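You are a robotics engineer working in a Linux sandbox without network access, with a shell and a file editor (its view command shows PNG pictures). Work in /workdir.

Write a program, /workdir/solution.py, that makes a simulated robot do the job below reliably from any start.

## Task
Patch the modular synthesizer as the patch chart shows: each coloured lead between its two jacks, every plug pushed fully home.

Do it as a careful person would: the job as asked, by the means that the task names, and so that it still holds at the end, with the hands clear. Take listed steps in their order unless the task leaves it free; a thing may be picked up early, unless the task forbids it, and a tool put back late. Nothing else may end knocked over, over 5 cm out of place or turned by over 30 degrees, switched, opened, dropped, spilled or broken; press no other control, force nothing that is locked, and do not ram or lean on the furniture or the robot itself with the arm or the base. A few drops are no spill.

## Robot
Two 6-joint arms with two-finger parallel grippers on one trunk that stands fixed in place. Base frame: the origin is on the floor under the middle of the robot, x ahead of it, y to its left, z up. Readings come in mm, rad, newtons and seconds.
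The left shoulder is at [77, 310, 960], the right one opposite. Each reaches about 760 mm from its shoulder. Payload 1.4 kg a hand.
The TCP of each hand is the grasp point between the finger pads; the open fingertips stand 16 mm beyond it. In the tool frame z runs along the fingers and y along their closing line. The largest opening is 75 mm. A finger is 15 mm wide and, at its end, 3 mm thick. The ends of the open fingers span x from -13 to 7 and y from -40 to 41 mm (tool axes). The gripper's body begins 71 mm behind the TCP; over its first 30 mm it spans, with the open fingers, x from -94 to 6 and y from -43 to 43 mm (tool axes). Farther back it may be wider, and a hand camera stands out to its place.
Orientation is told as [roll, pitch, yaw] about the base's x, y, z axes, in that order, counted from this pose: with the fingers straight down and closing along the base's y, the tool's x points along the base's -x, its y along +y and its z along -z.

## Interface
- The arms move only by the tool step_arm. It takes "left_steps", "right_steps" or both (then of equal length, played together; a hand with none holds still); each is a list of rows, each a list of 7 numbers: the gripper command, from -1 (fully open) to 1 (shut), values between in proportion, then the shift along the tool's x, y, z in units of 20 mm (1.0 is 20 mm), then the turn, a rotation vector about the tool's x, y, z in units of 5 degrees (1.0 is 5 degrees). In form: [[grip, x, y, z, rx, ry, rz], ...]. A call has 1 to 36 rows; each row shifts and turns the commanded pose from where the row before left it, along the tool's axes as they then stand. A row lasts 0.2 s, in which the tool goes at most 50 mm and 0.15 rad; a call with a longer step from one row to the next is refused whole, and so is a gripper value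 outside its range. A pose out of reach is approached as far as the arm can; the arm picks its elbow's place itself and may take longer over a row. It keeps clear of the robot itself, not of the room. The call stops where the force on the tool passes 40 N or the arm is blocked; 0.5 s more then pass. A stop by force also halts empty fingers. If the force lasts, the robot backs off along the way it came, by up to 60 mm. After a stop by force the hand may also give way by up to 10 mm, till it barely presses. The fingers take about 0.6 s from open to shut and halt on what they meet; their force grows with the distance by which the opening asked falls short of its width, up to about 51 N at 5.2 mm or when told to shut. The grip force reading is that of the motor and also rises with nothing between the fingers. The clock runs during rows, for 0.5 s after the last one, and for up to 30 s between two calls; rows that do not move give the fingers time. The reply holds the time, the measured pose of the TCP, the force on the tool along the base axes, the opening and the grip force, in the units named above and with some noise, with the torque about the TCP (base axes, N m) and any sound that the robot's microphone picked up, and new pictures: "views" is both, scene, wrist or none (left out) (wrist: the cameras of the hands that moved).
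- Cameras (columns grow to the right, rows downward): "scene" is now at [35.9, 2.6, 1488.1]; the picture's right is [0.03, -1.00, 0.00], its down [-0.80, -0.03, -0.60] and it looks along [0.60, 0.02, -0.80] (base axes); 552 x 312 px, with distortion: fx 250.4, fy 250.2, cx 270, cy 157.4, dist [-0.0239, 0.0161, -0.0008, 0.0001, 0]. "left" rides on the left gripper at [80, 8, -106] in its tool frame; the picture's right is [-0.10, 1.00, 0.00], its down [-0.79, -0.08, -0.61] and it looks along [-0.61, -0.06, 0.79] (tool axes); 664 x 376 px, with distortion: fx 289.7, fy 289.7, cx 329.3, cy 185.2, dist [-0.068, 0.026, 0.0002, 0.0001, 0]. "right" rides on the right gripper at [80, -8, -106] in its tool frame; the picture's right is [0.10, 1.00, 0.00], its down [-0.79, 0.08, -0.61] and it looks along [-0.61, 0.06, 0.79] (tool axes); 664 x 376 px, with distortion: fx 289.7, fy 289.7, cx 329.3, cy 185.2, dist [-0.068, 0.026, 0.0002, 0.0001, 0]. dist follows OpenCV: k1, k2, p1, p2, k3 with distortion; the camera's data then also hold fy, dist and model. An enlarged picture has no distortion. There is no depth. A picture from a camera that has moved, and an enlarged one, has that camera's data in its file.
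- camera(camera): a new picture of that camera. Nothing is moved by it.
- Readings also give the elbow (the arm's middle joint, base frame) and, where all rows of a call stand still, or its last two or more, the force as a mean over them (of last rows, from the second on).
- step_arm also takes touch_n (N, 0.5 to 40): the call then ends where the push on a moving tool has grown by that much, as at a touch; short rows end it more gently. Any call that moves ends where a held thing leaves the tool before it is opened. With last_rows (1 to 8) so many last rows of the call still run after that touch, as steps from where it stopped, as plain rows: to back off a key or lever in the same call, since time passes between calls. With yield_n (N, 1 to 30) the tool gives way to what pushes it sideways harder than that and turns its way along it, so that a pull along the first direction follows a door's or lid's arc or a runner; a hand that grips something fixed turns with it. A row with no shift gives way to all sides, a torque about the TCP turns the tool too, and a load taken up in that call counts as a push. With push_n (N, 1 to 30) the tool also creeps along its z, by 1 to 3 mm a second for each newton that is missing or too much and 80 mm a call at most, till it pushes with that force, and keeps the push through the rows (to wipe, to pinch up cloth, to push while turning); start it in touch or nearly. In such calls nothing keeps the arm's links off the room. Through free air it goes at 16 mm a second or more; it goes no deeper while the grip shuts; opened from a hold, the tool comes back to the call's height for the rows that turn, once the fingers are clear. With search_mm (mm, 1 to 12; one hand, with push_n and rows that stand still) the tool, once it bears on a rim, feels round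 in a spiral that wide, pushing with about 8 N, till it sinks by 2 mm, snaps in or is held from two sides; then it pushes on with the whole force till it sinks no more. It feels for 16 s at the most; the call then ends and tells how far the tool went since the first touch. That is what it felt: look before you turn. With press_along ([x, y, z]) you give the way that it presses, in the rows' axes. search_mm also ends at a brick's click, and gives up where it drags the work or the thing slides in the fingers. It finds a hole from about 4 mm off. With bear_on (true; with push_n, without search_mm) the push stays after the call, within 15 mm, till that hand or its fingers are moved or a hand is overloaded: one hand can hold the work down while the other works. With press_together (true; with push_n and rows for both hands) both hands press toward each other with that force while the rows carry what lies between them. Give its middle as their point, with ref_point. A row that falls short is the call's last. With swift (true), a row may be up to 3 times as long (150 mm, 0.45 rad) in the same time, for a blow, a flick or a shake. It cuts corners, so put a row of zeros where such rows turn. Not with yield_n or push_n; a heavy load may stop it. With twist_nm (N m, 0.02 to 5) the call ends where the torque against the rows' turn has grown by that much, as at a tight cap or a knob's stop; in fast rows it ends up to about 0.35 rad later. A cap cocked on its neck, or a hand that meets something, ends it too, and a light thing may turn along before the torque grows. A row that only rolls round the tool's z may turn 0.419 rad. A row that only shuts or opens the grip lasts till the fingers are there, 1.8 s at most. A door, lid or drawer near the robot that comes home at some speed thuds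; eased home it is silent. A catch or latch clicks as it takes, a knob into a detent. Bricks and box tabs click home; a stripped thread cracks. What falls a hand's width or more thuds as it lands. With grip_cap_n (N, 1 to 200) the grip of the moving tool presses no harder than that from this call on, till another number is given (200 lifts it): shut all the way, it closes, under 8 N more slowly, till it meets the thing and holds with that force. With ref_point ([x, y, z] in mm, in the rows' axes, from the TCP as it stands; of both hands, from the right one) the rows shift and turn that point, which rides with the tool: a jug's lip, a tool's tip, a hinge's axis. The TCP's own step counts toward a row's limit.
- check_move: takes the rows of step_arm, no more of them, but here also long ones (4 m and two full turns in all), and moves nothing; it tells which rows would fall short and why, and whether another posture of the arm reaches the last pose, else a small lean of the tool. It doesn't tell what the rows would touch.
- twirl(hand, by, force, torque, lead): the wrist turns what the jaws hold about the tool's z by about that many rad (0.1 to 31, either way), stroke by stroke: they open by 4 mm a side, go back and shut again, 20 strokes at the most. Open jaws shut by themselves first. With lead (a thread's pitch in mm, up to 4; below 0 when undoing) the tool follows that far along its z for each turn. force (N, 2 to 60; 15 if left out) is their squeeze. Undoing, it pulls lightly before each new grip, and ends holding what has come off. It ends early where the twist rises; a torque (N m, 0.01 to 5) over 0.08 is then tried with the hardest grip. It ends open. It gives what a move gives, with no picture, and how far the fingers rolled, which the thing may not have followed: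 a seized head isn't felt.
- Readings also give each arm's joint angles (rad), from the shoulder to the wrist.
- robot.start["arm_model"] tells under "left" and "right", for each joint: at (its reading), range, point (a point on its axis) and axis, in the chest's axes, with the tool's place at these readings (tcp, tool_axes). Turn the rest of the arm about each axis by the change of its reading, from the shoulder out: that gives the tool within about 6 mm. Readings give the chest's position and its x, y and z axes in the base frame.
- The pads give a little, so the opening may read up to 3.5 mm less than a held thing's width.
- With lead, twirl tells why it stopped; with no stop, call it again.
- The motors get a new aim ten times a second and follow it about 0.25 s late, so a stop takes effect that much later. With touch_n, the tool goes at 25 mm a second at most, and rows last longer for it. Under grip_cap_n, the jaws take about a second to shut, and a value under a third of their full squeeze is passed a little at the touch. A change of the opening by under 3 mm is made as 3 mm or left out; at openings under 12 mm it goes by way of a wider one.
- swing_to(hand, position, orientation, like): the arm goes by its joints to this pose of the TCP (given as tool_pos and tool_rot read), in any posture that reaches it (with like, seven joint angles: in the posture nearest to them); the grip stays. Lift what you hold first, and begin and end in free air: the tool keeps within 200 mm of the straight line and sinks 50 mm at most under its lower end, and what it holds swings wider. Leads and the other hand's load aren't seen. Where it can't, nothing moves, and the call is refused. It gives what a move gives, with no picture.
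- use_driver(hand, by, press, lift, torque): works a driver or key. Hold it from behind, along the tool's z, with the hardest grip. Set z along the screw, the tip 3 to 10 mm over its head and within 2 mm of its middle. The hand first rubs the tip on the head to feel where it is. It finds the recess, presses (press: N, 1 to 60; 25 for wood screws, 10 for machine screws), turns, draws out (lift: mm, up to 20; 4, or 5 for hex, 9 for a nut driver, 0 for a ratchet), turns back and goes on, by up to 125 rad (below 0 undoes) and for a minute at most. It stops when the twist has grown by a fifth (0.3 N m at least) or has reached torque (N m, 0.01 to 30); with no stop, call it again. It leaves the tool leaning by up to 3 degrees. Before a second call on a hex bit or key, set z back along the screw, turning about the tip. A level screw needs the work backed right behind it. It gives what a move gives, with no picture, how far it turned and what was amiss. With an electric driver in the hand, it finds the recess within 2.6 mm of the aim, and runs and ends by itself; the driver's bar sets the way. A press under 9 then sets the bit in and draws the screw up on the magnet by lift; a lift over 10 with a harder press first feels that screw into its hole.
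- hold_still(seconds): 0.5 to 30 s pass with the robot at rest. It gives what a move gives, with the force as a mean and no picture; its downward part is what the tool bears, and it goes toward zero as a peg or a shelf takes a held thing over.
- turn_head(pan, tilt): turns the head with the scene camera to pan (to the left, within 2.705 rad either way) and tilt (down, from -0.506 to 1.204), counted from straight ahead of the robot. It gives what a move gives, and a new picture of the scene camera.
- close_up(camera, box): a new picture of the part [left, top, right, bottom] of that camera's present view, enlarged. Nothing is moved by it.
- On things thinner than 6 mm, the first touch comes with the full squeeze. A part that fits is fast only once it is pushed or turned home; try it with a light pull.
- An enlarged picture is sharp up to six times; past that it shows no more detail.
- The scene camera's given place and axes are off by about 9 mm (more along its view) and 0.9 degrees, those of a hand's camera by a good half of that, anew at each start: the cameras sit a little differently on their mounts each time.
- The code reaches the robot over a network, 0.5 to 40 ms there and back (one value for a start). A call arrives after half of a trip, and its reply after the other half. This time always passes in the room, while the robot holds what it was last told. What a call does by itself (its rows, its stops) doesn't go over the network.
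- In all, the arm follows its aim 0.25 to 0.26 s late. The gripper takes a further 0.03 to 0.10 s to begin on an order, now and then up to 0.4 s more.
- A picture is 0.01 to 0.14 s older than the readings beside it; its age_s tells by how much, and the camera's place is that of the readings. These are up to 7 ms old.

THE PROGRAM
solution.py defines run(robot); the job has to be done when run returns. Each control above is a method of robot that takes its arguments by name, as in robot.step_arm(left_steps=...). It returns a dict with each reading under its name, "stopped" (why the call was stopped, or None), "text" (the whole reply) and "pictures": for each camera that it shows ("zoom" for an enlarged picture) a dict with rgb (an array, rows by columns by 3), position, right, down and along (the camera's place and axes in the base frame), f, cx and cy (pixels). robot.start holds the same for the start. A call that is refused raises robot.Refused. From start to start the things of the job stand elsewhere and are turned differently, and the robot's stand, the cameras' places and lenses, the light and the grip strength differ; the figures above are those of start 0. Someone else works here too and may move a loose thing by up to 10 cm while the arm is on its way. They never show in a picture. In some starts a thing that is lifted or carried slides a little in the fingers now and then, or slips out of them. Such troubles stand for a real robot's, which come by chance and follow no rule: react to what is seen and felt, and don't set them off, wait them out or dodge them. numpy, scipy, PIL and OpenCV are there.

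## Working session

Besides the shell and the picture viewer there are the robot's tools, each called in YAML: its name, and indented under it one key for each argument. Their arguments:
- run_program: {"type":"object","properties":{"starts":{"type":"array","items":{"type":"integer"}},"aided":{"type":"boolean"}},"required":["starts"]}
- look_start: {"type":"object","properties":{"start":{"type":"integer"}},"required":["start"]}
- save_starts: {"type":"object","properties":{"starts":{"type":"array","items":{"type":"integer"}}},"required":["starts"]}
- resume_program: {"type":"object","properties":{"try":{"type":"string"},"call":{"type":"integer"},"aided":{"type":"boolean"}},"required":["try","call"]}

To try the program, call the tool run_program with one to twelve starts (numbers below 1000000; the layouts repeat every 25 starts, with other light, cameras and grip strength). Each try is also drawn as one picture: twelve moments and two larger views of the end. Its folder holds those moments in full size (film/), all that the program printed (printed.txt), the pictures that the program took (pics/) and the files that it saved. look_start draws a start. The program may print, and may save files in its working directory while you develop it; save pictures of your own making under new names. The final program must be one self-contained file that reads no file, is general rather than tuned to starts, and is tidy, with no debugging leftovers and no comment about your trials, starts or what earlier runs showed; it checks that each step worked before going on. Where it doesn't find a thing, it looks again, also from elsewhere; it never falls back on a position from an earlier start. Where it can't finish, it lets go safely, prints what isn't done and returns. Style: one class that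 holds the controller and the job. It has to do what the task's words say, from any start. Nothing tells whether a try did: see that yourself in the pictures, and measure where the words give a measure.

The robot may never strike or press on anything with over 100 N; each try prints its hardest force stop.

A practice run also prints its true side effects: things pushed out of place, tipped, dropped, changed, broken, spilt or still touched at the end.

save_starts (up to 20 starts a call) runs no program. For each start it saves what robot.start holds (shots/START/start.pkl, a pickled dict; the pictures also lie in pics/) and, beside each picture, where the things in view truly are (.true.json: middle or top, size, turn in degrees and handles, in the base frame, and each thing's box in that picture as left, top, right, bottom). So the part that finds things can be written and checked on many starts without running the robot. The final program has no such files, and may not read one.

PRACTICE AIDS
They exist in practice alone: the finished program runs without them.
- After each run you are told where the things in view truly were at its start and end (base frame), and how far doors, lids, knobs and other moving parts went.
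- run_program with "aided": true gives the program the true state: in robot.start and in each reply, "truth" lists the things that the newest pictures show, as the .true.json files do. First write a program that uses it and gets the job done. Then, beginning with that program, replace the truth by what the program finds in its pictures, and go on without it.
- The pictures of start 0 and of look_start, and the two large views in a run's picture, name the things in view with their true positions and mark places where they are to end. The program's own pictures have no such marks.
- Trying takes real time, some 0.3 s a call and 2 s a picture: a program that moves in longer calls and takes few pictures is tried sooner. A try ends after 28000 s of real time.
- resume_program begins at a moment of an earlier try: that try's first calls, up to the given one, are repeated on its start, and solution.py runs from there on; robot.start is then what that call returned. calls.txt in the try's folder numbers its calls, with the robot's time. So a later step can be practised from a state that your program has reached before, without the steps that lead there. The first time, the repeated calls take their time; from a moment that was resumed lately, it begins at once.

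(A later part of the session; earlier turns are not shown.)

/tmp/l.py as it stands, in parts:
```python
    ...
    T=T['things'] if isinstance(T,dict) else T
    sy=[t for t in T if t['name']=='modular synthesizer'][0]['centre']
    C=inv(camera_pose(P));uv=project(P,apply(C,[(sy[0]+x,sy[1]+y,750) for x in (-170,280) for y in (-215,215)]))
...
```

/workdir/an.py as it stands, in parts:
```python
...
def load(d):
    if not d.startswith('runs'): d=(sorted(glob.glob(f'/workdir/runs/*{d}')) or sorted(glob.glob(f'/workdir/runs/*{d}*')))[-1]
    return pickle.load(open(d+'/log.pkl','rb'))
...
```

```bash
cd /workdir && sed -n 1,440p part2.py
```

```text
Pinch = namedtuple('Pinch', 'pose width way plug lead heading tilt')


class Patcher:
    ERROR_SIZES = np.r_[[0.03] * 3, [0.05] * 3, [0.002] * 3, [0.008] * 3, [12.0] * 3, [0.007] * 3, [1.0] * 3]
    HOLD = inv(pose(attitude(0, 30), (-17, 0, -2)) @ pose(p=-TIP))
    HEAD_POSES = [(0, 0.92), (0.3, 0.95), (-0.3, 0.95), (0, 0.8)]
    ROCKING = [(0, 0, 0), (0, 0, 9), (0, 9, 0), (0, 0, -9), (0, -9, 0)]

    def __init__(self, robot):
        self.robot = robot
        self.state = robot.start
        chest = pose(np.array(self.state['chest axes']).T, self.state['chest position'])
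        self.base, self.limits, self.mount, self.views = {}, {}, {}, dict(self.state['pictures'])
        for hand in SIDE:
            model = self.state['arm_model'][hand]
            self.base[hand] = chest @ pose(p=(*model['point'][0][:2], model['point'][1][2]))
            self.limits[hand] = np.delete(model['range'], 2, 0).T + [[0.04], [-0.04]]
            self.mount[hand] = inv(self.reading(hand)) @ camera_pose(self.views[hand])
        self.command = {hand: self.reading(hand) for hand in SIDE}
        self.grip = {hand: -1.0 for hand in SIDE}
        self.wound, self.halted = {hand: np.zeros(6) for hand in SIDE}, set()
        self.errors = {hand: np.zeros(len(self.ERROR_SIZES)) for hand in SIDE}
        self.sightings = {hand: [] for hand in SIDE}
        self.synth = self.board = self.head = self.chart = None
        self.head_error = np.eye(4)
        self.loose, self.gaps, self.seated, self.snapped = {}, {}, set(), False
        self.seating_force, self.full_pushes = 23.0, [0] * len(JACK_Y)
        self.tries = dict.fromkeys(HUES, 0)
        self.attempts, self.spots = {colour: [] for colour in HUES}, {colour: [] for colour in HUES}

    # ---- arm model

    def reading(self, hand):
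        R = Rotation.from_euler('xyz', self.state[hand + '_tool_rot']).as_matrix()
        return pose(R @ FINGERS_DOWN, self.state[hand + '_tool_pos'])

    def joints(self, hand, T=None):
        return inverse(inv(self.base[hand]) @ (self.reading(hand) if T is None else T), SIDE[hand])[0]

    def modelled_tool(self, hand, q, torque, errors):
        return shifted(self.base[hand] @ forward(q + errors[:6] + errors[6:12] * torque, SIDE[hand]), errors[12:15])

    def true_pose(self, hand, T=None):
        q = self.joints(hand, T)
        return self.modelled_tool(hand, q, gravity_torques(q, SIDE[hand]), self.errors[hand])

    def camera_in_tool(self, hand, errors=None):
        return nudge(self.mount[hand], (self.errors[hand] if errors is None else errors)[15:])

    def camera(self, hand):
        return self.true_pose(hand) @ self.camera_in_tool(hand)

    def calibrate(self, hand, camera):
        """Fit the arm's joint offsets and sag to all camera poses that were measured against the synth."""
        q = self.joints(hand)
        self.sightings[hand].append((q, gravity_torques(q, SIDE[hand]), camera))

        def cost(u):
            errors, terms = u * self.ERROR_SIZES, [u]
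            mount = inv(self.camera_in_tool(hand, errors))
            for q, torque, seen in self.sightings[hand]:
                D = inv(self.modelled_tool(hand, q, torque, errors)) @ seen @ mount
                terms += [D[:3, 3] / 0.8, cv2.Rodrigues(D[:3, :3])[0].ravel() / 0.005]
            return np.concatenate(terms)

        fit = least_squares(cost, self.errors[hand] / self.ERROR_SIZES, max_nfev=4)
        self.errors[hand] = fit.x * self.ERROR_SIZES

    def stretch(self, hand, T):
        return inverse(inv(shifted(self.base[hand], self.errors[hand][12:15])) @ T, SIDE[hand])[1]

    def solve(self, hand, T):
        """Joint readings that put the tool truly at the poses T, and the room left to the arm's limits."""
        errors = self.errors[hand]
        q, stretch = inverse(inv(shifted(self.base[hand], errors[12:15])) @ T, SIDE[hand])
        q = q - errors[:6]
        if q.ndim == 1:
            q = q - errors[6:12] * gravity_torques(q, SIDE[hand])
        low, high = self.limits[hand]
        room = np.minimum(MAX_STRETCH - stretch, T[..., 0, :] @ [*HAND_CAMERA, 1] - STAND_FRONT) / 100
        return q, np.minimum(room, np.minimum(q - low, high - q).min(-1))

    def reaches(self, hand, T):
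        return self.solve(hand, T)[1] > 0

    def posture(self, hand, q):
        q = np.clip(q, *self.limits[hand])
        q[2] = max(q[2], 0.36)
        return self.base[hand] @ forward(q, SIDE[hand])

    def command_for(self, hand, T):
        return self.posture(hand, self.solve(hand, T)[0])

    def aim(self, hand):
        return self.true_pose(hand, self.command[hand])

    # ---- motion

    def call(self, name, **arguments):
        reply = getattr(self.robot, name)(**arguments)
        if 'left_tool_pos' in reply:
            self.state = reply
        self.snapped |= 'heard: snap' in reply['text']
        return reply

    def play(self, commands, rest=0, **options):
        """Send the hands together through their commanded poses, one a row; tells whether all rows ran."""
        rows, here = {hand: [] for hand in commands}, dict(self.command)
        for i in range(max(map(len, commands.values())) + rest):
            steps = {}
            for hand, poses in commands.items():
                A, B = here[hand], poses[min(i, len(poses) - 1)]
                wound = self.wound[hand] + 0.7 * (self.joints(hand, B) - self.joints(hand, A))
                self.wound[hand], here[hand] = np.clip(wound, -JOINT_PLAY, JOINT_PLAY), B
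                steps[hand] = A[:3, :3], turn_of(A[:3, :3].T @ B[:3, :3]), B[:3, 3] - A[:3, 3]
            count = 1 + int(max(max(norm(shift) / 49, norm(swing) / 0.148) for _, swing, shift in steps.values()))
            for hand, (R, swing, shift) in steps.items():
                rows[hand] += [np.r_[self.grip[hand], (R @ turn(swing * k / count)).T @ shift / count / 20,
                                     swing / count / np.radians(5)].tolist() for k in range(count)]
        for first in range(0, max(map(len, rows.values())), 36):
            reply = self.call('step_arm', **{hand + '_steps': rows[hand][first:first + 36] for hand in rows}, **options)
            if reply['stopped'] or 'out of reach' in reply['text']:
                self.command.update({hand: self.reading(hand) for hand in commands})
                self.halted.update(SIDE if reply['stopped'] else commands)
                return False
        self.command = here
        return True

    def line(self, hand, targets, step):
        """Commanded poses along straight lines through true poses."""
        here, commands = self.aim(hand), []
        for target in targets:
            swing, shift = turn_of(here[:3, :3].T @ target[:3, :3]), target[:3, 3] - here[:3, 3]
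            count = 1 + int(max(norm(shift) / step, norm(swing) / 0.135))
            commands += [self.command_for(hand, shifted(nudge(here, np.r_[swing * part, 0, 0, 0]), shift * part))
                         for part in np.arange(1, count + 1) / count]
            here = target
        return commands

    def settling(self, targets):
        """Rows of rest after a move: an arm that is nearly straight sways for a while."""
        return int(np.clip(max(self.stretch(hand, T) - 465 for hand, T in targets.items()) / 5, 0, 6))

    def move(self, paths, step=40.0, rest=0):
        rest += self.settling({hand: targets[-1] for hand, targets in paths.items()})
        return self.play({hand: self.line(hand, targets, step) for hand, targets in paths.items()}, rest)

    def above(self, hand, T, height):
        """A pose over another one; a high one is drawn in toward the shoulder if it would stretch the arm."""
        T = shifted(T, height * UP)
        inward = (self.base[hand][:3, 3] - T[:3, 3]) * [1, 1, 0]
        return shifted(T, np.clip(self.stretch(hand, T) - 480, 0, max(height - 50, 0)) * inward / norm(inward))

    def miss(self, hand, T):
        return T[:3, 3] - self.true_pose(hand)[:3, 3]

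    def approach(self, hand, T):
        """Commands for a short, slow move that make up for the joints' lag, and for their friction where they turn back."""
        need = self.solve(hand, T)[0] - self.joints(hand)
        need += np.sign(need) * np.minimum(1.5 * np.abs(need), JOINT_PLAY - np.sign(need) * self.wound[hand])
        q, count = self.joints(hand, self.command[hand]), 1 + int(norm(self.miss(hand, T)) / 14)
        return [self.posture(hand, q + need * (i + 1) / count) for i in range(count)]

    def ease(self, targets):
        return self.play({hand: self.approach(hand, T) for hand, T in targets.items()}, self.settling(targets) // 2)

    def loaded(self, hand, command, force, offset=(0, 0, 0)):
        """A command changed so that the soft arm, held where it is, presses with a force at or beside its fingertips."""
        errors, q = self.errors[hand], self.joints(hand)
        q = q + errors[:6] + errors[6:12] * gravity_torques(q, SIDE[hand])
        frames, axes = link_frames(q, SIDE[hand])
        force, offset = np.array([force, offset]) @ self.base[hand][:3, :3]
        point = apply(forward(q, SIDE[hand]), TIP) + offset
        torque = [axis @ np.cross(point - frame[:3, 3], force) / 1000 for frame, axis in zip(frames, axes)]
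        return self.posture(hand, self.joints(hand, command) + torque / JOINT_STIFFNESS)

    def set_jaws(self, hand, width):
        self.grip[hand] = float(np.clip(1 - width / 37.5, -1, 1))

    def jaws(self, hand, width, **options):
        self.set_jaws(hand, width)
        self.play({hand: [self.command[hand]]}, **options)
        return self.width(hand)

    def width(self, hand):
        return self.state[hand + '_gripper_width']

    def park(self, hands=tuple(SIDE)):
        """Lift the hands straight up, then take them out of the head camera's view."""
        for _ in range(3):
            paths = {}
            for hand in hands:
                here, parked = self.aim(hand), pose(attitude(0, 10), (280, 430 * SIDE[hand], 960))
                if norm(here[:3, 3] - parked[:3, 3]) > 20:
                    rise = 0 if self.synth is None else max(0, 130 - apply(inv(self.synth) @ here, TIP)[2])
                    outward = 0.6 * rise * SIDE[hand] * (self.width(hand) < 1)
                    paths[hand] = [shifted(self.above(hand, here, rise), (0, outward, 0)), parked]
            if not paths or self.move(paths):
                break
        for hand in self.halted.intersection(hands):
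            self.anchor(hand)

    def anchor(self, hand):
        """After a stop the commanded pose is known only roughly: set it anew where the hand stands."""
        T = self.command[hand] = self.reading(hand)
        self.halted.remove(hand)
        try:
            self.call('swing_to', hand=hand, position=T[:3, 3].tolist(), like=list(self.state[hand + '_joint angles']),
                      orientation=Rotation.from_matrix(T[:3, :3] @ FINGERS_DOWN).as_euler('xyz').tolist())
        except self.robot.Refused:
            pass

    # ---- the bench

    def at(self, heading, tilt, point, synth=None, roll=0):
        """The tool pose with the fingertips at a point of the synth's frame."""
        return (self.synth if synth is None else synth) @ pose(attitude(heading, tilt, roll), point) @ pose(p=-TIP)

    def grounded(self, T, height):
        """A tool pose lowered or raised till the fingertips are that far over the board or the table."""
        tip = apply(T, TIP)
        return shifted(T, (self.ground(tip) + height - tip[2]) * UP)

    def on_ground(self, points, height=0.0):
        """Points seen by the head, slid along their sight lines to a height over the board or the table."""
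        eye, points = self.head[:3, 3], np.asarray(points)

        def slid(z):
            return eye + (points - eye) * ((eye[2] - z - height) / (eye[2] - points[..., 2]))[..., None]

        return slid(self.ground(slid(self.board[2, 3] + BOARD_Z)))

    def ground(self, points, margin=0):
        x, y, _ = np.moveaxis(apply(inv(self.board), points), -1, 0)
        on_board = (np.abs(y) < 210 + margin) & (np.abs(x - 85) < 220 + margin)
        return self.board[2, 3] + np.where(on_board, BOARD_Z, TABLE_Z)

    def clearance(self, poses, width, plugs):
        """The gripper's least distance from the synth and the ground, and that of its fingers from lesser things."""
        points = np.einsum('nij,mj->nmi', poses[:, :3, :3], hand_points(width)) + poses[:, None, :3, 3]
        local, height = apply(inv(self.synth), points), points[..., 2] - self.ground(points, 4)
        body = [box_distance(local, (-2, -177, -50), (CASE_D + 2, 177, CASE_H + 2)),
                box_distance(local, (48, -160, 0), (70, 160, 84)), height[:, 24:]]
        fingers = [np.where(height[:, :8] < -5, -1, 99)]
        fingers += [box_distance(local[:, :20], (-45, JACK_Y[jack] - 7, 22), (0, JACK_Y[jack] + 7, 38))
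                    for jack in self.gaps]
        fingers += [box_distance(apply(inv(plug), points[:, :12]), (-PLUG_L - 6, -6, -30), (PIN_L, 6, 6))
                    for plug in plugs]
        return np.hstack(body).min(1), np.hstack(fingers).min(1)

    def out_of_sight(self, hand, poses, point):
        """Whether the synth hides a point from a hand's camera while the hand hovers over these poses."""
        eyes = (poses @ self.mount[hand])[:, :3, 3] + HOVER * UP
        sight = apply(inv(self.synth), point + (eyes - point) * np.linspace(0.1, 1, 10)[:, None, None])
        return box_distance(sight, (0, -177, -50), (CASE_D, 177, 80)).min(0) < 8

    # ---- seeing

    def zoom(self, camera, points, margin=0):
        """An enlarged picture of points given in the camera's frame."""
        view = self.views[camera]
        size = np.array(view['rgb'].shape[1::-1], float)
        uv = np.clip(project(view, points), 0, size)
        half = np.maximum((np.ptp(uv, axis=0) / 2 + margin) / size, 1 / 12).max().clip(0, 0.5) * size
        middle = np.clip((uv.min(0) + uv.max(0)) / 2, half, size - half)
        box = [float(value) for value in (*(middle - half), *(middle + half))]
        return self.call('close_up', camera=camera, box=box)['pictures']['zoom']

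    def look_at(self, frame, *ranges):
        return self.zoom('scene', apply(inv(self.head) @ frame, list(itertools.product(*ranges))))

    def turn_head(self, pan, tilt):
        view = self.call('turn_head', pan=pan, tilt=tilt)['pictures']['scene']
        self.head = camera_pose(view) @ self.head_error
        return view

    def find_synth(self):
        """Find the synth for the first time, and learn from it how the head's camera is tilted."""
        for head_pose in self.HEAD_POSES:
            view = self.turn_head(*head_pose)
            for guess in search_top(view, self.head, (710, 750, 790))[:6:2]:
                picture = self.look_at(guess, (0, CASE_D), (-200, 200), (0, CASE_H))
                T, count, _ = track_synth(picture, search_panel(picture, inv(self.head) @ guess, 40))
                if count > 170:
                    self.synth = self.board = level(self.head @ T)
                    self.head_error = inv(self.head) @ self.synth @ inv(T)
                    self.head = self.synth @ inv(T)
                    return True
        return False

    def synth_guesses(self):
        yield self.synth
        yield from search_top(self.call('camera', camera='scene')['pictures']['scene'], self.head, [self.board[2, 3]])[:4]

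    def follow_synth(self):
        """Bring the synth's place up to date; gives the head's picture of it and its pose there, or None."""
        for guess in self.synth_guesses():
            picture = self.look_at(guess, (-50, CASE_D), (-190, 190), (0, CASE_H))
            T, count, share = track_synth(picture, inv(self.head) @ guess, (8, 5, 3, 2, 1.2, 1))
            if count > 150 and share > 0.75:
                self.synth = level(self.head @ T)
                self.synth[2, 3] = self.board[2, 3]
                return picture, T
        return None

    def find_chart(self):
        for left, right in ((240, -240), (420, -60), (60, -420), (450, -450)):
            self.chart = read_chart(self.look_at(self.synth, (330, 450), (left, right), (0, 330)))
            if self.chart:
                return True
        return False

    def find_fingertips(self, hand):
        """Correct the hand camera's place on the hand by where it sees the open fingertips."""
        half = self.width(hand) / 2 + 1.2
        tips = apply(inv(self.mount[hand]), [(7, -half, 16), (7, half, 16)])
        picture = self.zoom(hand, tips, 40)
        found = [find_fingertip(picture, tip) for tip in tips]
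        if any(pixel is None for pixel in found):
            return False
        fit = least_squares(lambda x: (project(picture, tips - x) - found).ravel(), np.zeros(3))
        if np.abs(fit.fun).max() > 6 or norm(fit.x) > 25:
            return False
        self.mount[hand] = self.mount[hand] @ pose(p=fit.x)
        return True

    def mark_fingers(self, hand, picture):
        picture['fingers'] = np.zeros(picture['rgb'].shape[:2], np.float32)
        for hull in finger_hulls(self.width(hand) + 2):
            uv = project(picture, apply(inv(self.camera_in_tool(hand)), hull))
            cv2.fillConvexPoly(picture['fingers'], cv2.convexHull(np.int32(uv)), 1)
        return picture

    def sight_synth(self, hand, guess=None):
        """The synth's pose as a hand's camera has it, or None. Without a fresh guess it is also searched for."""
        picture = self.mark_fingers(hand, self.call('camera', camera=hand)['pictures'][hand])
        start = inv(self.camera(hand)) @ (self.synth if guess is None else guess)
        fits = [track_synth(picture, start)]
        if guess is None or fits[0][2] < 0.6:
            fits.append(track_synth(picture, search_panel(picture, start)))
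        T, count, share = max(fits, key=lambda fit: fit[1])
        return self.camera(hand) @ T if count >= 55 and share >= 0.55 else None

    def raised(self, point, height):
        """Where a point that the head saw on the ground is, if it really lies that much higher."""
        return point + (self.head[:3, 3] - point) * height / (self.head[2, 3] - point[2])

    def sight_plug(self, hand, colour, guess):
        """The pose of a lying plug as a hand's camera has it, or None if none lies near the guess."""
        camera, middle = self.camera(hand), apply(guess, PLUG_MIDDLE)
        picture = self.zoom(hand, apply(inv(camera), middle + list(itertools.product((-34, 34), (-34, 34), (0, 20)))))
        image = with_glare(picture, tinted(picture, colour), int(16 * picture['f'] / apply(inv(camera), middle)[2]))
        headings, found = np.radians(heading_of(guess) + np.arange(-24, 25, 6)), []
        for height in (0, 8, 16, 24):
            place = self.raised(middle, height)
            found += [(norm(apply(plug, PLUG_MIDDLE) - place) + height / 3 - 20 * score, plug)
                      for score, plug in find_plugs(picture, image, camera, place, (22, 22), headings) if score > 0.4]
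        if not found:
            return None
        plug = min(found, key=lambda item: item[0])[1]
        changes = [(roll, pitch, 0, 0, 0, 0) for pitch in (0, 0.25, -0.25) for roll in (0, 0.35, -0.35, 0.7)]
        T, agree = match_plug(picture, colour, inv(camera) @ plug, (0.2, 0.1, 0.1, 5, 4, 5), changes)
        return camera @ T if agree > 0.4 else None

    def sight_cable(self, hand, colour, point, way):
        """Where a hand's camera has the cable that should lie at a point, or None."""
        camera, aside = self.camera(hand), np.cross(UP, way)
        heights, offsets = np.meshgrid(np.arange(0, 25, 4), np.arange(-26, 26.1, 0.5), indexing='ij')
        places = np.array([self.raised(point, height) for height in heights[:, 0]])[:, None] + offsets[..., None] * aside
        points = apply(inv(camera), places[:, :, None] + np.arange(-8, 9)[:, None] * way)
        picture = self.zoom(hand, points.reshape(-1, 3), 10)
        shade = sample(tinted(picture, colour), project(picture, points), 0).mean(2)
        shade = cv2.filter2D(shade, -1, np.hanning(13)[None] / 6)
        best = np.unravel_index((shade - np.abs(offsets) / 100 - heights / 120).argmax(), shade.shape)
        return places[best] if shade[best] > 0.3 and abs(offsets[best]) < 23 else None

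    def sight_held(self, hand, colour):
        """The pose in the tool of the plug between the fingers, or None."""
        mount = self.camera_in_tool(hand)
        picture = self.mark_fingers(hand, self.zoom(hand, apply(inv(mount) @ self.HOLD, PLUG_SURFACE), 20))
        changes = [(0, pitch, 0, 0, 0, lift) for lift in (0, 4, -5) for pitch in (0, 0.17, -0.17, 0.34, -0.34)]
        T, agree = match_plug(picture, colour, inv(mount) @ self.HOLD, (0.03, 0.08, 0.02, 4, 1, 2), changes)
        return mount @ T if agree > 0.4 else None

    def survey(self):
        """See from the head which jacks hold their plugs, how deep, and where the other plugs lie."""
        self.park()
        seen = self.follow_synth()
        if seen is None:
            return False
        picture, T = seen
        self.gaps = {}
        for colour, jacks in self.chart.items():
            image = tinted(picture, colour)
            for jack in jacks:
                middle = np.array([-PLUG_L / 2 - 5, JACK_Y[jack], JACK_Z])
                for score, plug in find_plugs(picture, image, inv(T), middle, (9, 3), [0.0])[:1]:
                    plug[1, 3] = JACK_Y[jack]
                    fitted = fit_plug(picture, colour, T @ plug, (0.5, 0.02, 0.02, 3, 0.5, 0.1), (2, 1))[0]
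                    gap = -(inv(T) @ fitted)[0, 3]
                    if score > 0.45 and gap < PIN_L - 1:
                        self.gaps[jack] = gap
        self.overview = self.look_at(self.board, (-170, 330), (-400, 400), (0,))
        self.loose = {colour: self.find_loose(colour) for colour in self.chart}
        return True

    def find_loose(self, colour):
        missing, image = len(self.open_jacks(colour)), tinted(self.overview, colour)
        middle, half = apply(self.board, [80, 0, 0]), np.array([280, 430])
        rows, columns = np.nonzero(flatten(self.overview, image, self.head, middle, half) > 0.7)
        if not missing or len(rows) < 60:
            return []
        low, high = np.array([columns.min(), rows.min()]), np.array([columns.max(), rows.max()])
        plugs = []
        for score, plug in find_plugs(self.overview, image, self.head, middle + [*((low + high) // 2 - half), 0],
                                      (high - low) // 2 + 3):
            centre = self.on_ground(apply(plug, PLUG_MIDDLE), PLUG_W / 2)
            plug = pose(plug[:3, :3], centre + plug[:3, 0] * PLUG_L / 2)
            ends = apply(inv(self.synth) @ plug, [(0, 0, 0), PLUG_MIDDLE])
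            if score > 0.45 and box_distance(ends, (-5, -172, -50), (CASE_D, 172, 50)).min() > 0:
                plugs.append(plug)
        return plugs[:missing]

    def clutter(self, colour, poses, width):
        """How much of other leads lies where the fingers would close."""
        image = np.max([tinted(self.overview, other) for other in HUES if other != colour], 0)
        line = [(HEEL[0], y, HEEL[2]) for y in np.linspace(-width / 2 - 4, width / 2 + 4, 15)]
        points = np.einsum('nij,mj->nmi', poses[:, :3, :3], line) + poses[:, None, :3, 3]
        return sample(image, project(self.overview, apply(inv(self.head), points)), 0).max(1)

    # ---- planning

    def open_jacks(self, colour):
        return [jack for jack in self.chart[colour] if jack not in self.gaps]

    def is_home(self, jack):
        return self.gaps.get(jack, PIN_L) < 3.2 and (jack in self.seated or self.full_pushes[jack] >= 3)
```

```bash
cd /workdir && sed -n 441,865p part2.py
```

```text
    def plugs_besides(self, plug):
        return [other for plugs in self.loose.values() for other in plugs if other is not plug]

    def staleness(self, colour, poses):
        """How often the fingers have been set down in about this way before."""
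        count = np.zeros(len(poses))
        for T in self.attempts[colour]:
            count += (norm(poses[:, :3, 3] - T[:3, 3], axis=1)
                      + 30 * norm(poses[:, :3, 1] - T[:3, 1], axis=1)) < 12
        return count

    def jacks_for(self, colour, hand):
        return [jack for jack in self.open_jacks(colour) if hand in self.plan_seating(jack, 6)]

    def can_finish(self, colour, hand):
        return self.jacks_for(colour, hand) == self.open_jacks(colour)

    def choose_jack(self, colour, hand, plug):
        """The nearest jack that a hand can put a plug into, unless the other plug has more use for it."""
        y, partner = apply(inv(self.synth), plug[:3, 3])[1], self.partner(colour, plug)
        jacks = sorted(self.jacks_for(colour, hand), key=lambda jack: abs(JACK_Y[jack] - y))
        if len(jacks) > 1 and partner is not None and abs(y - JACK_Y[jacks[1]]) < abs(partner[1] - JACK_Y[jacks[1]]) < 160:
            return jacks[1]
        return jacks[0] if jacks else None

    def plan_grasps(self, colour):
        """Ways to take a lying plug: cost, hand, plug, and its jack, or None if it is to be laid out for the other hand."""
        plans = []
        for plug, hand in itertools.product(self.loose[colour], SIDE):
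            x, y, _ = apply(inv(self.synth), plug[:3, 3])
            grasp, jack = plug @ inv(self.HOLD), self.choose_jack(colour, hand, plug)
            slack = min(self.solve(hand, T)[1] for T in (grasp, shifted(grasp, 50 * UP)))
            body, fingers = np.ravel(self.clearance(shifted(grasp, 3 * UP)[None], 22, self.plugs_besides(plug)))
            stale = self.staleness(colour, grasp[None])[0]
            if slack > 0.02 and body > 8 and fingers > 0 and stale < 2 and (x < 0 or abs(y) > 177):
                cost = 0.1 / slack + 4 / (fingers + 2) + self.clutter(colour, grasp[None], 24)[0] + 2 * stale
                cost += 8 if jack is None else np.abs(JACK_Y[self.jacks_for(colour, hand)] - y).min() / 100
                plans.append((cost, hand, plug, jack))
        return plans

    def plan_pinches(self, colour):
        """Ways to pinch a lead's cable so as to lay it elsewhere: cost, hand, pinch."""
        ends = [(plug, plug, range(3, 24, 2)) for plug in self.loose[colour]]
        if not ends:
            ends = [(None, self.synth @ pose(p=(-self.gaps[jack], JACK_Y[jack], JACK_Z)), range(18, 48, 2))
                    for jack in self.chart[colour] if jack in self.gaps]
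        headings, tilts = (grid.ravel() for grid in np.meshgrid(np.arange(-114, 115, 6), np.arange(15, 49, 3)))
        attitudes = np.array([attitude(*pair) for pair in zip(headings, tilts)])
        plans, finishers = [], [hand for hand in SIDE if self.can_finish(colour, hand)]
        for plug, end, places in ends:
            cable = trace_cable(self.overview, tinted(self.overview, colour), self.head, end, self.board[2, 3])
            for i, hand in itertools.product([i for i in places if i + 2 < len(cable)], SIDE):
                point, way, slip = self.on_ground(cable[i], 3) - 3 * UP, cable[i - 2] - cable[i + 2], 5 * i + 5
                if plug is None:
                    way, slip = -way, CABLE_L - slip
                turned = np.abs((np.degrees(np.arctan2(way[1], way[0])) - headings + 180) % 360 - 180)
                skew = np.minimum(turned, 180 - turned)
                poses = np.tile(np.eye(4), (len(headings), 1, 1))
                poses[:, :3, :3], poses[:, :3, 3] = attitudes, point - attitudes @ (HEEL - [2, 0, 0])
                slack = self.solve(hand, poses)[1]
                for width, least, most in ((32, 0, 30), (42, 30, 45), (54, 45, 58)):
                    able = np.flatnonzero((slack > 0) & (skew >= least) & (skew < most))
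                    if not len(able) or apply(inv(self.board), point)[0] < -128:
                        continue
                    body, fingers = self.clearance(poses[able], width, self.plugs_besides(None))
                    cost = (abs(slip - 30) / 40 + 2 * (slip > 50) + skew[able] / 30 + np.abs(tilts[able] - 25) / 15
                            + 0.1 / (slack[able] + 0.03) + np.maximum(self.stretch(hand, poses[able]) - 470, 0) / 15
                            + np.maximum(25 - body, 0) / 6 + 4 * (turned[able] > 90)
                            + 5 * self.clutter(colour, poses[able], width) + 2 * self.staleness(colour, poses[able])
                            + 99 * ((body < 8) | (fingers < 3) | self.out_of_sight(hand, poses[able], point)))
                    cost += 3 * (hand not in finishers)
                    cost += 6 * any((other[1, 3] - point[1]) * SIDE[hand] > 0 and other[0, 3] > self.synth[0, 3] + CASE_D
                                    for name in HUES if name != colour for other in self.loose[name])
                    best = able[cost.argmin()]
                    if cost.min() < 99:
                        pinch = Pinch(poses[best], width, way / norm(way), plug, slip + PLUG_L + CONE_L,
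                                      -95 * SIDE[hand] * (turned[best] > 90), min(35, tilts[best]))
                        plans.append((cost.min(), hand, pinch))
        return plans

    def partner(self, colour, plug):
        """Where a lead's other plug is, in the synth's frame; None if it wasn't seen."""
        places = [(0, JACK_Y[jack], JACK_Z) for jack in self.chart[colour] if jack in self.gaps]
        places += [apply(inv(self.synth), other[:3, 3]) for other in self.loose[colour] if other is not plug]
        return places[0] if places else None

    def plan_spot(self, colour, hand, plug, lead, near):
        """Where to set down fingers that have a plug some way ahead of them, so that it lies free: x and y."""
        x, ys = max(-38 - lead, -116), np.arange(-330, 331, 10.0)
        spots = np.array([self.synth @ pose(p=(x + lead, y, 0)) for y in ys])
        spots[:, 2, 3] = self.ground(spots[:, :3, 3]) + PLUG_W / 2
        grasps, apart = spots @ inv(self.HOLD), np.abs(ys - near)
        fingers = np.min([self.clearance(spots @ pose(p=(10, 0, 0)) @ inv(self.HOLD), width, self.plugs_besides(plug))[1]
                          for width in (0, 22)], 0)
        clutter = np.max([self.clutter(colour, spots @ pose(p=(along, 0, 0)) @ inv(self.HOLD), 44)
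                          for along in (-24, -12, 0, 12)], 0)
        unfit = ((apart < 55) | (self.solve(hand, grasps)[1] < 0.1)
                 | (self.ground(spots[:, :3, 3], 22) != self.ground(spots[:, :3, 3], -22))
                 | ((x + lead > -25) & (np.abs(ys) < 215)))
        cost = (np.abs(ys[:, None] - JACK_Y[self.open_jacks(colour)]).min(1) / 100 + np.maximum(apart - 110, 0) / 12
                + np.maximum(np.hypot(x, apart) + lead - CABLE_L - 40, 0) / 10
                + np.maximum(10 - fingers, 0) / 2 + 5 * clutter + 12 * unfit
                + 3 * sum(np.abs(ys - y) < 35 for y in self.spots[colour]))
        self.spots[colour].append(ys[cost.argmin()])
        return x, self.spots[colour][-1]

    def plan_seating(self, jack, gap, synth=None):
        """For each hand that can push a plug home while the other holds the synth down: its pose, and those of holds."""
        plans = {}
        for hand, side in SIDE.items():
            push = self.at(0, 55, (-gap - 13, JACK_Y[jack], JACK_Z - 1), synth)
            holds = [self.at(70 * side, 47, (25, JACK_Y[jack] - side * apart, CASE_H + 2), synth, 45 * side)
                     for apart in (76, 100, 130) if abs(JACK_Y[jack] - side * apart) < 168]
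            if holds and self.solve(OTHER[hand], holds[0])[1] > 0.1 and self.reaches(hand, push):
                plans[hand] = push, holds
        return plans

    # ---- steps of the job

    def measure_arms(self):
        """Learn where the hands truly are by looking at the synth from several postures."""
        middle = self.synth[:3, 3] * [1, 0.5, 1]
        for height in (150, 190, 230):
            hands = [hand for hand in SIDE if self.grip[hand] < 0]
            if hands:
                self.move({hand: [pose(attitude(0, 0), middle + (-150, 110 * SIDE[hand], height))] for hand in hands}, rest=1)
            for hand in hands:
                if self.find_fingertips(hand):
                    self.set_jaws(hand, 0)
        for heading, tilt, x, y, spread, z in ((0, 25, -80, 0, 110, 150), (0, 30, -50, 100, 110, 70),
                                               (0, 45, -60, -100, 110, 80), (35, 28, 40, 0, 130, 150),
                                               (0, 30, -70, 0, 110, 110), (15, 20, -100, 0, 140, 90)):
            if min(map(len, self.sightings.values())) >= 4:
                break
            self.move({hand: [pose(attitude(-side * heading, tilt), middle + (x, y + side * spread, z))]
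                       for hand, side in SIDE.items()}, 30, rest=1)
            for hand in SIDE:
                seen = self.sight_synth(hand)
                if seen is not None:
                    self.calibrate(hand, self.synth @ inv(seen) @ self.camera(hand))
        return min(map(len, self.sightings.values())) >= 2

    def hover(self, colour, hand, T, width):
        self.attempts[colour].append(T)
        self.set_jaws(hand, width)
        return self.move({hand: [self.above(hand, T, HOVER + height) for height in (100, 65, 35, 12, 0)]}, rest=1)

    def take_cable(self, colour, hand, pinch):
        if not self.hover(colour, hand, pinch.pose, pinch.width):
            return False
        expected = apply(pinch.pose, HEEL - [2, 0, 0]) + 2 * UP
        found = self.sight_cable(hand, colour, expected, pinch.way)
        if found is None:
            return False
        T = shifted(pinch.pose, found - expected - min(found[2] - expected[2], 8) * UP)
        if not (self.ease({hand: shifted(T, 14 * UP)}) and self.ease({hand: shifted(T, -4 * UP)})):
            return False
        return self.miss(hand, T)[2] > -12 and 0.7 < self.jaws(hand, 0, grip_cap_n=25) < 6

    def tow(self, hand, targets):
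        """Carry a pinched cable in short stretches, but no farther once it pulls back on the hand."""
        commands = self.line(hand, targets, 20)
        for first in range(0, len(commands), 2):
            if not self.play({hand: commands[first:first + 2]}) or norm(self.miss(hand, self.aim(hand))) > 16:
                return False
        return True

    def shift_lead(self, colour, hand, pinch, near):
        """Draw a pinched cable over the others, so that its plug comes to lie free."""
        heading, tilt = pinch.heading, pinch.tilt
        x, y = self.plan_spot(colour, hand, pinch.plug, pinch.lead, near)
        start = apply(inv(self.synth) @ pinch.pose, TIP)
        height = 55 if start[0] < 0 else 110
        path = [shifted(self.true_pose(hand), height * UP)]
        path += [self.at(heading, tilt, (x, along, height)) for along in (start[1], y)]
        if self.tow(hand, path):
            self.move({hand: [self.grounded(path[-1], 6)]}, 18)
        else:
            self.move({hand: [self.true_pose(hand), self.grounded(self.true_pose(hand), 15)]}, 18)

    def fetch_lead(self, colour, hand, pinch):
        """Carry a hanging lead round the synth, and lay it out on the side of the hand that is to plug it in."""
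        side, heading, tilt = SIDE[hand], pinch.heading, pinch.tilt
        x = min(apply(inv(self.synth) @ pinch.pose, TIP)[0], 140)
        carry = [self.above(hand, pinch.pose, height) for height in (45, 120)]
        carry += [self.at(heading, tilt, (x, 250 * side, 280)), self.at(heading, tilt, (0, 260 * side, 280))]
        drop, near = np.array([-15, 260 * side]), 280 * side
        if not self.can_finish(colour, hand):
            drop, near = np.array([-60, -85 * side]), -85 * side
            carry += [self.at(heading, 45, (drop[0], y, 300)) for y in (200 * side, drop[1])]
        end = self.plan_spot(colour, hand, pinch.plug, pinch.lead, near)
        lower = [self.at(heading, tilt, (*point, z)) for point, z in ((drop, 150), ((drop + end) / 2, 70), (end, 25))]
        if self.move({hand: carry}, 28):
            self.move({hand: lower + [self.grounded(lower[-1], 6)]}, 18)

    def lay_lead(self, colour, hand, pinch):
        """Pinch the cable, and lay the lead where its plugs can be taken, apart from each other."""
        partner, x = self.partner(colour, pinch.plug), apply(inv(self.synth) @ pinch.pose, TIP)[0]
        if self.take_cable(colour, hand, pinch):
            if len(self.open_jacks(colour)) == 1 or (partner is not None and max(partner[0], x) < CASE_D):
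                self.shift_lead(colour, hand, pinch, partner[1])
            else:
                self.fetch_lead(colour, hand, pinch)
        self.jaws(hand, 22)

    def holds_plug(self, hand):
        return 9 < self.width(hand) < 13.5

    def take_plug(self, colour, hand, plug):
        if not self.hover(colour, hand, plug @ inv(self.HOLD), 22):
            return False
        plug = self.sight_plug(hand, colour, plug)
        if plug is None:
            return False
        roll = (np.arctan2(plug[2, 1], plug[2, 2]) + np.pi / 4) % (np.pi / 2) - np.pi / 4
        R = (level(plug)[:3, :3] @ turn([0, np.clip(-plug[2, 0], -0.05, 0.26), 0])
             @ turn([np.sign(roll) * np.clip(2 * (abs(roll) - 0.3), 0, 0.45), 0, 0]))
        grasp = pose(R, apply(plug, PLUG_MIDDLE) - R @ PLUG_MIDDLE) @ inv(self.HOLD)
        self.ease({hand: shifted(grasp, 16 * UP)})
        if norm(self.miss(hand, grasp)[:2]) > 3:
            self.ease({hand: shifted(grasp, 12 * UP)})
        self.ease({hand: grasp})
        if self.miss(hand, grasp)[2] < -5:
            return False
        self.jaws(hand, 0, grip_cap_n=200)
        return self.holds_plug(hand)

    def carry_plug(self, hand, T):
        """Go over the other leads, and round the synth's corner, to a tool pose."""
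        ends = [(end, apply(inv(self.synth) @ end, TIP)) for end in (self.aim(hand), T)]
        over = [shifted(end, (58 - z) * UP) for end, (_, _, z) in ends]
        corners = [self.at(0, 30, (-47, np.clip(y, -205, 205), 58)) for _, (x, y, _) in ends if x > -40 and abs(y) > 177]
        return self.move({hand: [over[0], *corners, over[1], T]}, 24, rest=1) and self.holds_plug(hand)

    def pin_place(self, hand, jack, held, synth):
        """The pin's tip, counted from the jack's mouth."""
        return apply(inv(synth) @ self.true_pose(hand) @ held, [PIN_L, 0, 0]) - [0, JACK_Y[jack], JACK_Z]

    def sight_pin(self, hand, jack, held, synth):
        seen = self.sight_synth(hand, synth)
        return self.pin_place(hand, jack, held, synth if seen is None else seen)

    def guide_pin(self, hand, point, held, synth):
        """Line the held plug's pin up just before a point of the panel, by sight; gives the synth as last seen."""
        for step in range(7):
            synth = self.sight_synth(hand, synth)
            if synth is None or not self.in_place(synth):
                return None
            frame = pose(level(synth)[:3, :3], apply(synth, point))
            plug = inv(frame) @ self.true_pose(hand) @ held
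            pin = apply(plug, [PIN_L, 0, 0])
            askew = norm(turn_of(plug[:3, :3])[1:]) > 0.04
            if step == 6 or (not askew and -5.5 < pin[0] < 0 and np.hypot(pin[1], pin[2] / 2) < 0.8 + 0.15 * step):
                return synth
            far = askew or np.hypot(pin[1], pin[2]) > 4
            self.ease({hand: frame @ pose(p=(-PIN_L - 7, 0, 0)) @ inv(held) if far else
                       shifted(self.true_pose(hand), frame[:3, :3] @ ((max(pin[0], -3.5), 0, 0) - pin)
                               - max(pin[0] + 2, 0) * frame[:3, 0])})

    def in_place(self, synth):
        return np.abs((inv(self.synth) @ synth)[:3, 3]).max() < 28

    def hold_synth(self, hand, holds):
        """Have a hand's shut fingertips stand on the synth's top, at the first of these poses that the other arm allows."""
        self.set_jaws(hand, 0)
        for hold in sorted(holds, key=lambda hold: norm(self.miss(hand, hold)) > 15):
            miss = self.miss(hand, hold)
            if max(norm(miss[:2]), abs(miss[2])) < 7:
                return True
            path = [shifted(self.true_pose(hand), max(miss[2] + 14, 0) * UP)]
            path += [shifted(self.above(hand, hold, height), (0, 0.7 * (height - 20) * SIDE[hand], 0))
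                     for height in (70, 35, 20) if norm(miss) > height - 5]
            if (self.move({hand: path}, rest=1) and self.ease({hand: shifted(hold, 8 * UP)})
                    and self.ease({hand: shifted(hold, -3 * UP)})):
                return True
        return False

    def stroke(self, hand, start, way, force, travel):
        """Press the gripped plug along its pin, rock it and ease off, with the other hand's weight on the synth."""
        other = OTHER[hand]
        top = shifted(self.reading(other), -3 * UP)
        weight = 24 * min(1, MAX_LAG / norm((self.loaded(other, top, -24 * UP) - top)[:3, 3]))
        ramp = [(part, (0, 0, 0)) for part in np.arange(6) / 6]
        parts = ramp + [(1, offset) for offset in self.ROCKING] + ramp[::-1]
        return self.play({hand: [self.loaded(hand, shifted(start, min(i / 6, 1) * travel * way), part * force * way, offset)
                                 for i, (part, offset) in enumerate(parts)],
                          other: [self.loaded(other, top, -min(1, 0.1 + 1.2 * part) * weight * UP) for part, _ in parts]})

    def feel_for_jack(self, hand, R, gap):
        """Touch the panel with the pin, and let it slide down in a zigzag, so that it drops into the jack below."""
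        touch = self.approach(hand, shifted(self.true_pose(hand), max(gap + 1, 0) * R[:, 0]))
        beyond = shifted(touch[-1], 3 * R[:, 0])
        forces = [(3, (-1) ** (i // 2), -down) for i, down in enumerate(np.linspace(1, 5, 14))] + [(3, 0, 0)]
        self.play({hand: touch + [beyond] + [self.loaded(hand, beyond, R @ force) for force in forces] + [beyond]})

    def start_plug(self, colour, hand, jack):
        """Press the held plug's pin into its jack till it sticks there; gives the gap left, or None."""
        synth = self.sight_synth(hand)
        plans = {} if synth is None or not self.in_place(synth) else self.plan_seating(jack, 6, level(synth))
        for aside in (0.4, 0.4, 2, -1.2, 0.4, 2, -1.2):
            if hand not in plans or not self.hold_synth(OTHER[hand], plans[hand][1]):
                return None
            held = self.sight_held(hand, colour)
            if held is None or norm(turn_of((inv(self.HOLD) @ held)[:3, :3])) > 0.28:
                return None
            synth = self.guide_pin(hand, (0, JACK_Y[jack] + aside, JACK_Z + 3), held, synth)
            if synth is None:
                return None
            R = level(synth)[:3, :3]
            self.feel_for_jack(hand, R, -self.pin_place(hand, jack, held, synth)[0])
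            pin = self.sight_pin(hand, jack, held, synth)
            for force in (13, 18):
                if norm(pin[1:]) < 2.5 and self.hold_synth(OTHER[hand], plans[hand][1]):
                    self.stroke(hand, self.command[hand], R[:, 0], force, 0)
                    pin = self.sight_pin(hand, jack, held, synth)
                    if pin[0] > 5.5:
                        self.move({hand: [self.true_pose(hand)]})
                        return max(PIN_L - pin[0], 0)
            self.ease({hand: shifted(self.true_pose(hand), -9 * R[:, 0])})
        return None

    def put_down(self, colour, hand, plug):
        """Lay the held plug on a free spot."""
        partner, lead = self.partner(colour, plug), -apply(inv(self.HOLD), TIP)[0]
        x, y = self.plan_spot(colour, hand, plug, lead, 280 * SIDE[hand] if partner is None else partner[1])
        self.carry_plug(hand, self.grounded(self.at(0, 30, (x, y, 0)), 7))

    def plug_in(self, colour, hand, plug, jack):
        """Take a lying plug to its jack and seat it; one that has no jack or won't enter is laid down again."""
        self.snapped, gap = False, None
        if self.take_plug(colour, hand, plug):
            if jack is not None and self.carry_plug(hand, self.at(0, 30, (-PIN_L - 33, JACK_Y[jack], JACK_Z - 2))):
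                gap = self.start_plug(colour, hand, jack)
            if gap is None and self.width(hand) > 2:
                self.park([OTHER[hand]])
                self.put_down(colour, hand, plug)
        self.jaws(hand, 24)
        if gap is not None and self.snapped:
            self.seated.add(jack)
        elif gap is not None and hand in self.plan_seating(jack, gap):
            self.seat(hand, jack, gap)

    def seat(self, hand, jack, gap):
        """Grip a started plug from behind, and push it home in ever firmer strokes."""
        other, push = OTHER[hand], self.plan_seating(jack, gap)[hand][0]
        self.set_jaws(hand, 24)
        first = shifted(self.aim(hand), 45 * UP) if norm(self.miss(hand, push)) < 50 else shifted(push, 110 * UP)
        synth = self.sight_synth(hand) if self.move({hand: [first, shifted(push, 40 * UP)]}, rest=1) else None
        plans = {} if synth is None or not self.in_place(synth) else self.plan_seating(jack, gap, level(synth))
        if hand not in plans or not self.hold_synth(other, plans[hand][1]):
            return
        (push, holds), way = plans[hand], level(synth)[:3, 0]
        self.ease({hand: shifted(push, 14 * UP)})
        self.ease({hand: push})
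        self.snapped = False
        self.jaws(hand, 0, grip_cap_n=200)
        if self.holds_plug(hand):
            start = self.true_pose(hand)
            for force in np.arange(self.seating_force, 36, 3):
                travel = max(gap - 2 + self.miss(hand, start) @ way, 0)
                ran = self.hold_synth(other, holds) and self.stroke(hand, self.reading(hand), way, force, travel)
                if self.snapped:
                    self.seating_force = np.clip(force - 3, 23, 29)
                    self.seated.add(jack)
                if self.snapped or not ran or norm(self.miss(hand, start)) > gap + 6:
                    break
            else:
                self.full_pushes[jack] += 1
        self.jaws(hand, 24)

    def next_step(self):
        """Do the most pressing thing that is left; tells whether there was any."""
        colours = [colour for colour in self.chart if self.tries[colour] < 14]
        for colour in colours:
            for jack in self.chart[colour]:
                if jack in self.gaps and not self.is_home(jack):
                    self.seated.discard(jack)
                    for hand in sorted(self.plan_seating(jack, self.gaps[jack]), key=lambda hand: -SIDE[hand] * JACK_Y[jack]):
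                        self.tries[colour] += 1
                        self.seat(hand, jack, max(self.gaps[jack], 0))
                        return True
        colours = [colour for colour in colours if self.open_jacks(colour)]
        begun = [colour for colour in colours if len(self.open_jacks(colour)) == 1 or any(
            apply(inv(self.synth), plug[:3, 3])[0] < CASE_D for plug in self.loose[colour])]
        for group in (begun, colours):
            for planner, step in ((self.plan_grasps, self.plug_in), (self.plan_pinches, self.lay_lead)):
                plans = [(colour, *min(found, key=lambda plan: plan[0])) for colour in group for found in [planner(colour)] if found]
                # A lead that has to change sides goes first, with those in its way, while the far side is free.
                first = {hand for colour, _, hand, *_ in plans if not self.can_finish(colour, hand)}
                if plans:
                    colour, _, *plan = min(plans, key=lambda plan: (plan[2] not in first, plan[1]))
                    self.tries[colour] += 1
                    step(colour, *plan)
                    return True
        return False

    def prepare(self):
        self.park()
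        if not self.find_synth():
            return 'the synthesizer was not found'
        if not self.find_chart():
            return 'the patch chart could not be read'
        if not self.measure_arms():
            return 'the hand cameras did not find the synthesizer'
        return None

    def patch(self):
        """Work till nothing more can be planned; if the job isn't done then, look from another side."""
        for head_pose in self.HEAD_POSES[1:] + self.HEAD_POSES[:1]:
            while self.survey() and self.next_step():
                pass
            if all(self.is_home(jack) for jacks in self.chart.values() for jack in jacks):
                return
            self.turn_head(*head_pose)

    def run(self):
        trouble = self.prepare()
        if trouble:
            return print('Not done:', trouble)
        self.patch()
        for colour, jacks in self.chart.items():
            for jack in jacks:
                if not self.is_home(jack):
                    print(f'Not done: the {colour} plug is not home in jack {jack + 1} from the left')
```

```bash
cd /workdir && python3 - <<'E'
import json,glob
for d in ('shots/14','shots/201','shots/250'):
    T=json.load(open(d+'/pics/000_scene.true.json'));T=T['things'] if isinstance(T,dict) else T
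    print(d,[(t['name'],[round(x) for x in t.get('centre',t.get('top',[]))]) for t in T])
E
python3 - <<'E'
s=open('/tmp/l.py').read()
s=s.replace("sy=[t for t in T if t['name']=='modular synthesizer'][0]['centre']","sy=[t for t in T if t['name']=='modular synthesizer'];sy=sy[0]['centre'] if sy else (492,-20,0)")
open('/tmp/l.py','w').write(s)
E
cd /workdir; python3 /tmp/l.py
```

```text
shots/14 [('red patch lead', [625, 25, 752]), ('patch plug', [710, 47, 755]), ('patch plug', [710, 3, 755]), ('yellow patch lead', [625, 115, 752]), ('patch plug', [710, 137, 755]), ('green patch lead', [625, -155, 752]), ('patch plug', [710, -133, 755]), ('patch plug', [710, -177, 755]), ('blue patch lead', [625, -65, 752]), ('patch plug', [710, -43, 755]), ('patch plug', [710, -87, 755]), ('modular synthesizer', [492, -20, 791]), ('synthesizer work board', [535, -20, 744])]
shots/201 [('red patch lead', [629, 34, 752]), ('patch plug', [715, 53, 755]), ('patch plug', [714, 9, 755]), ('yellow patch lead', [632, 124, 752]), ('patch plug', [719, 142, 755]), ('patch plug', [717, 98, 755]), ('green patch lead', [622, -146, 752]), ('blue patch lead', [626, -57, 752]), ('patch plug', [712, -37, 755]), ('modular synthesizer', [495, -7, 791]), ('synthesizer work board', [538, -8, 744])]
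shots/250 [('red patch lead', [625, 25, 752]), ('patch plug', [710, 47, 755]), ('patch plug', [710, 3, 755]), ('yellow patch lead', [625, 115, 752]), ('patch plug', [710, 137, 755]), ('patch plug', [710, 93, 755]), ('green patch lead', [625, -155, 752]), ('patch plug', [710, -133, 755]), ('patch plug', [710, -177, 755]), ('blue patch lead', [625, -65, 752]), ('patch plug', [710, -43, 755]), ('patch plug', [710, -87, 755]), ('modular synthesizer', [492, -20, 791]), ('synthesizer work board', [535, -20, 744])]
[ 98.26 107.47 124.66 138.43 152.79 164.91 173.12 203.68]
bright [210  10  15  14 200 287 226 228 246 218 251 203 276 271 221 259] [204. 198. 189. 183. 181. 176. 174. 171. 169. 168. 167. 167. 165. 165. 164. 161.]
dark [293  20  13 283 236 237 216   2]
warm [ 17. 243. 246. 225. 269. 276.] [ 0.32  0.26  0.03 -0.12] cool [245. 220. 203. 289. 295. 288.] green [268.   2. 244. 201.] [-0.07  0.06]
```

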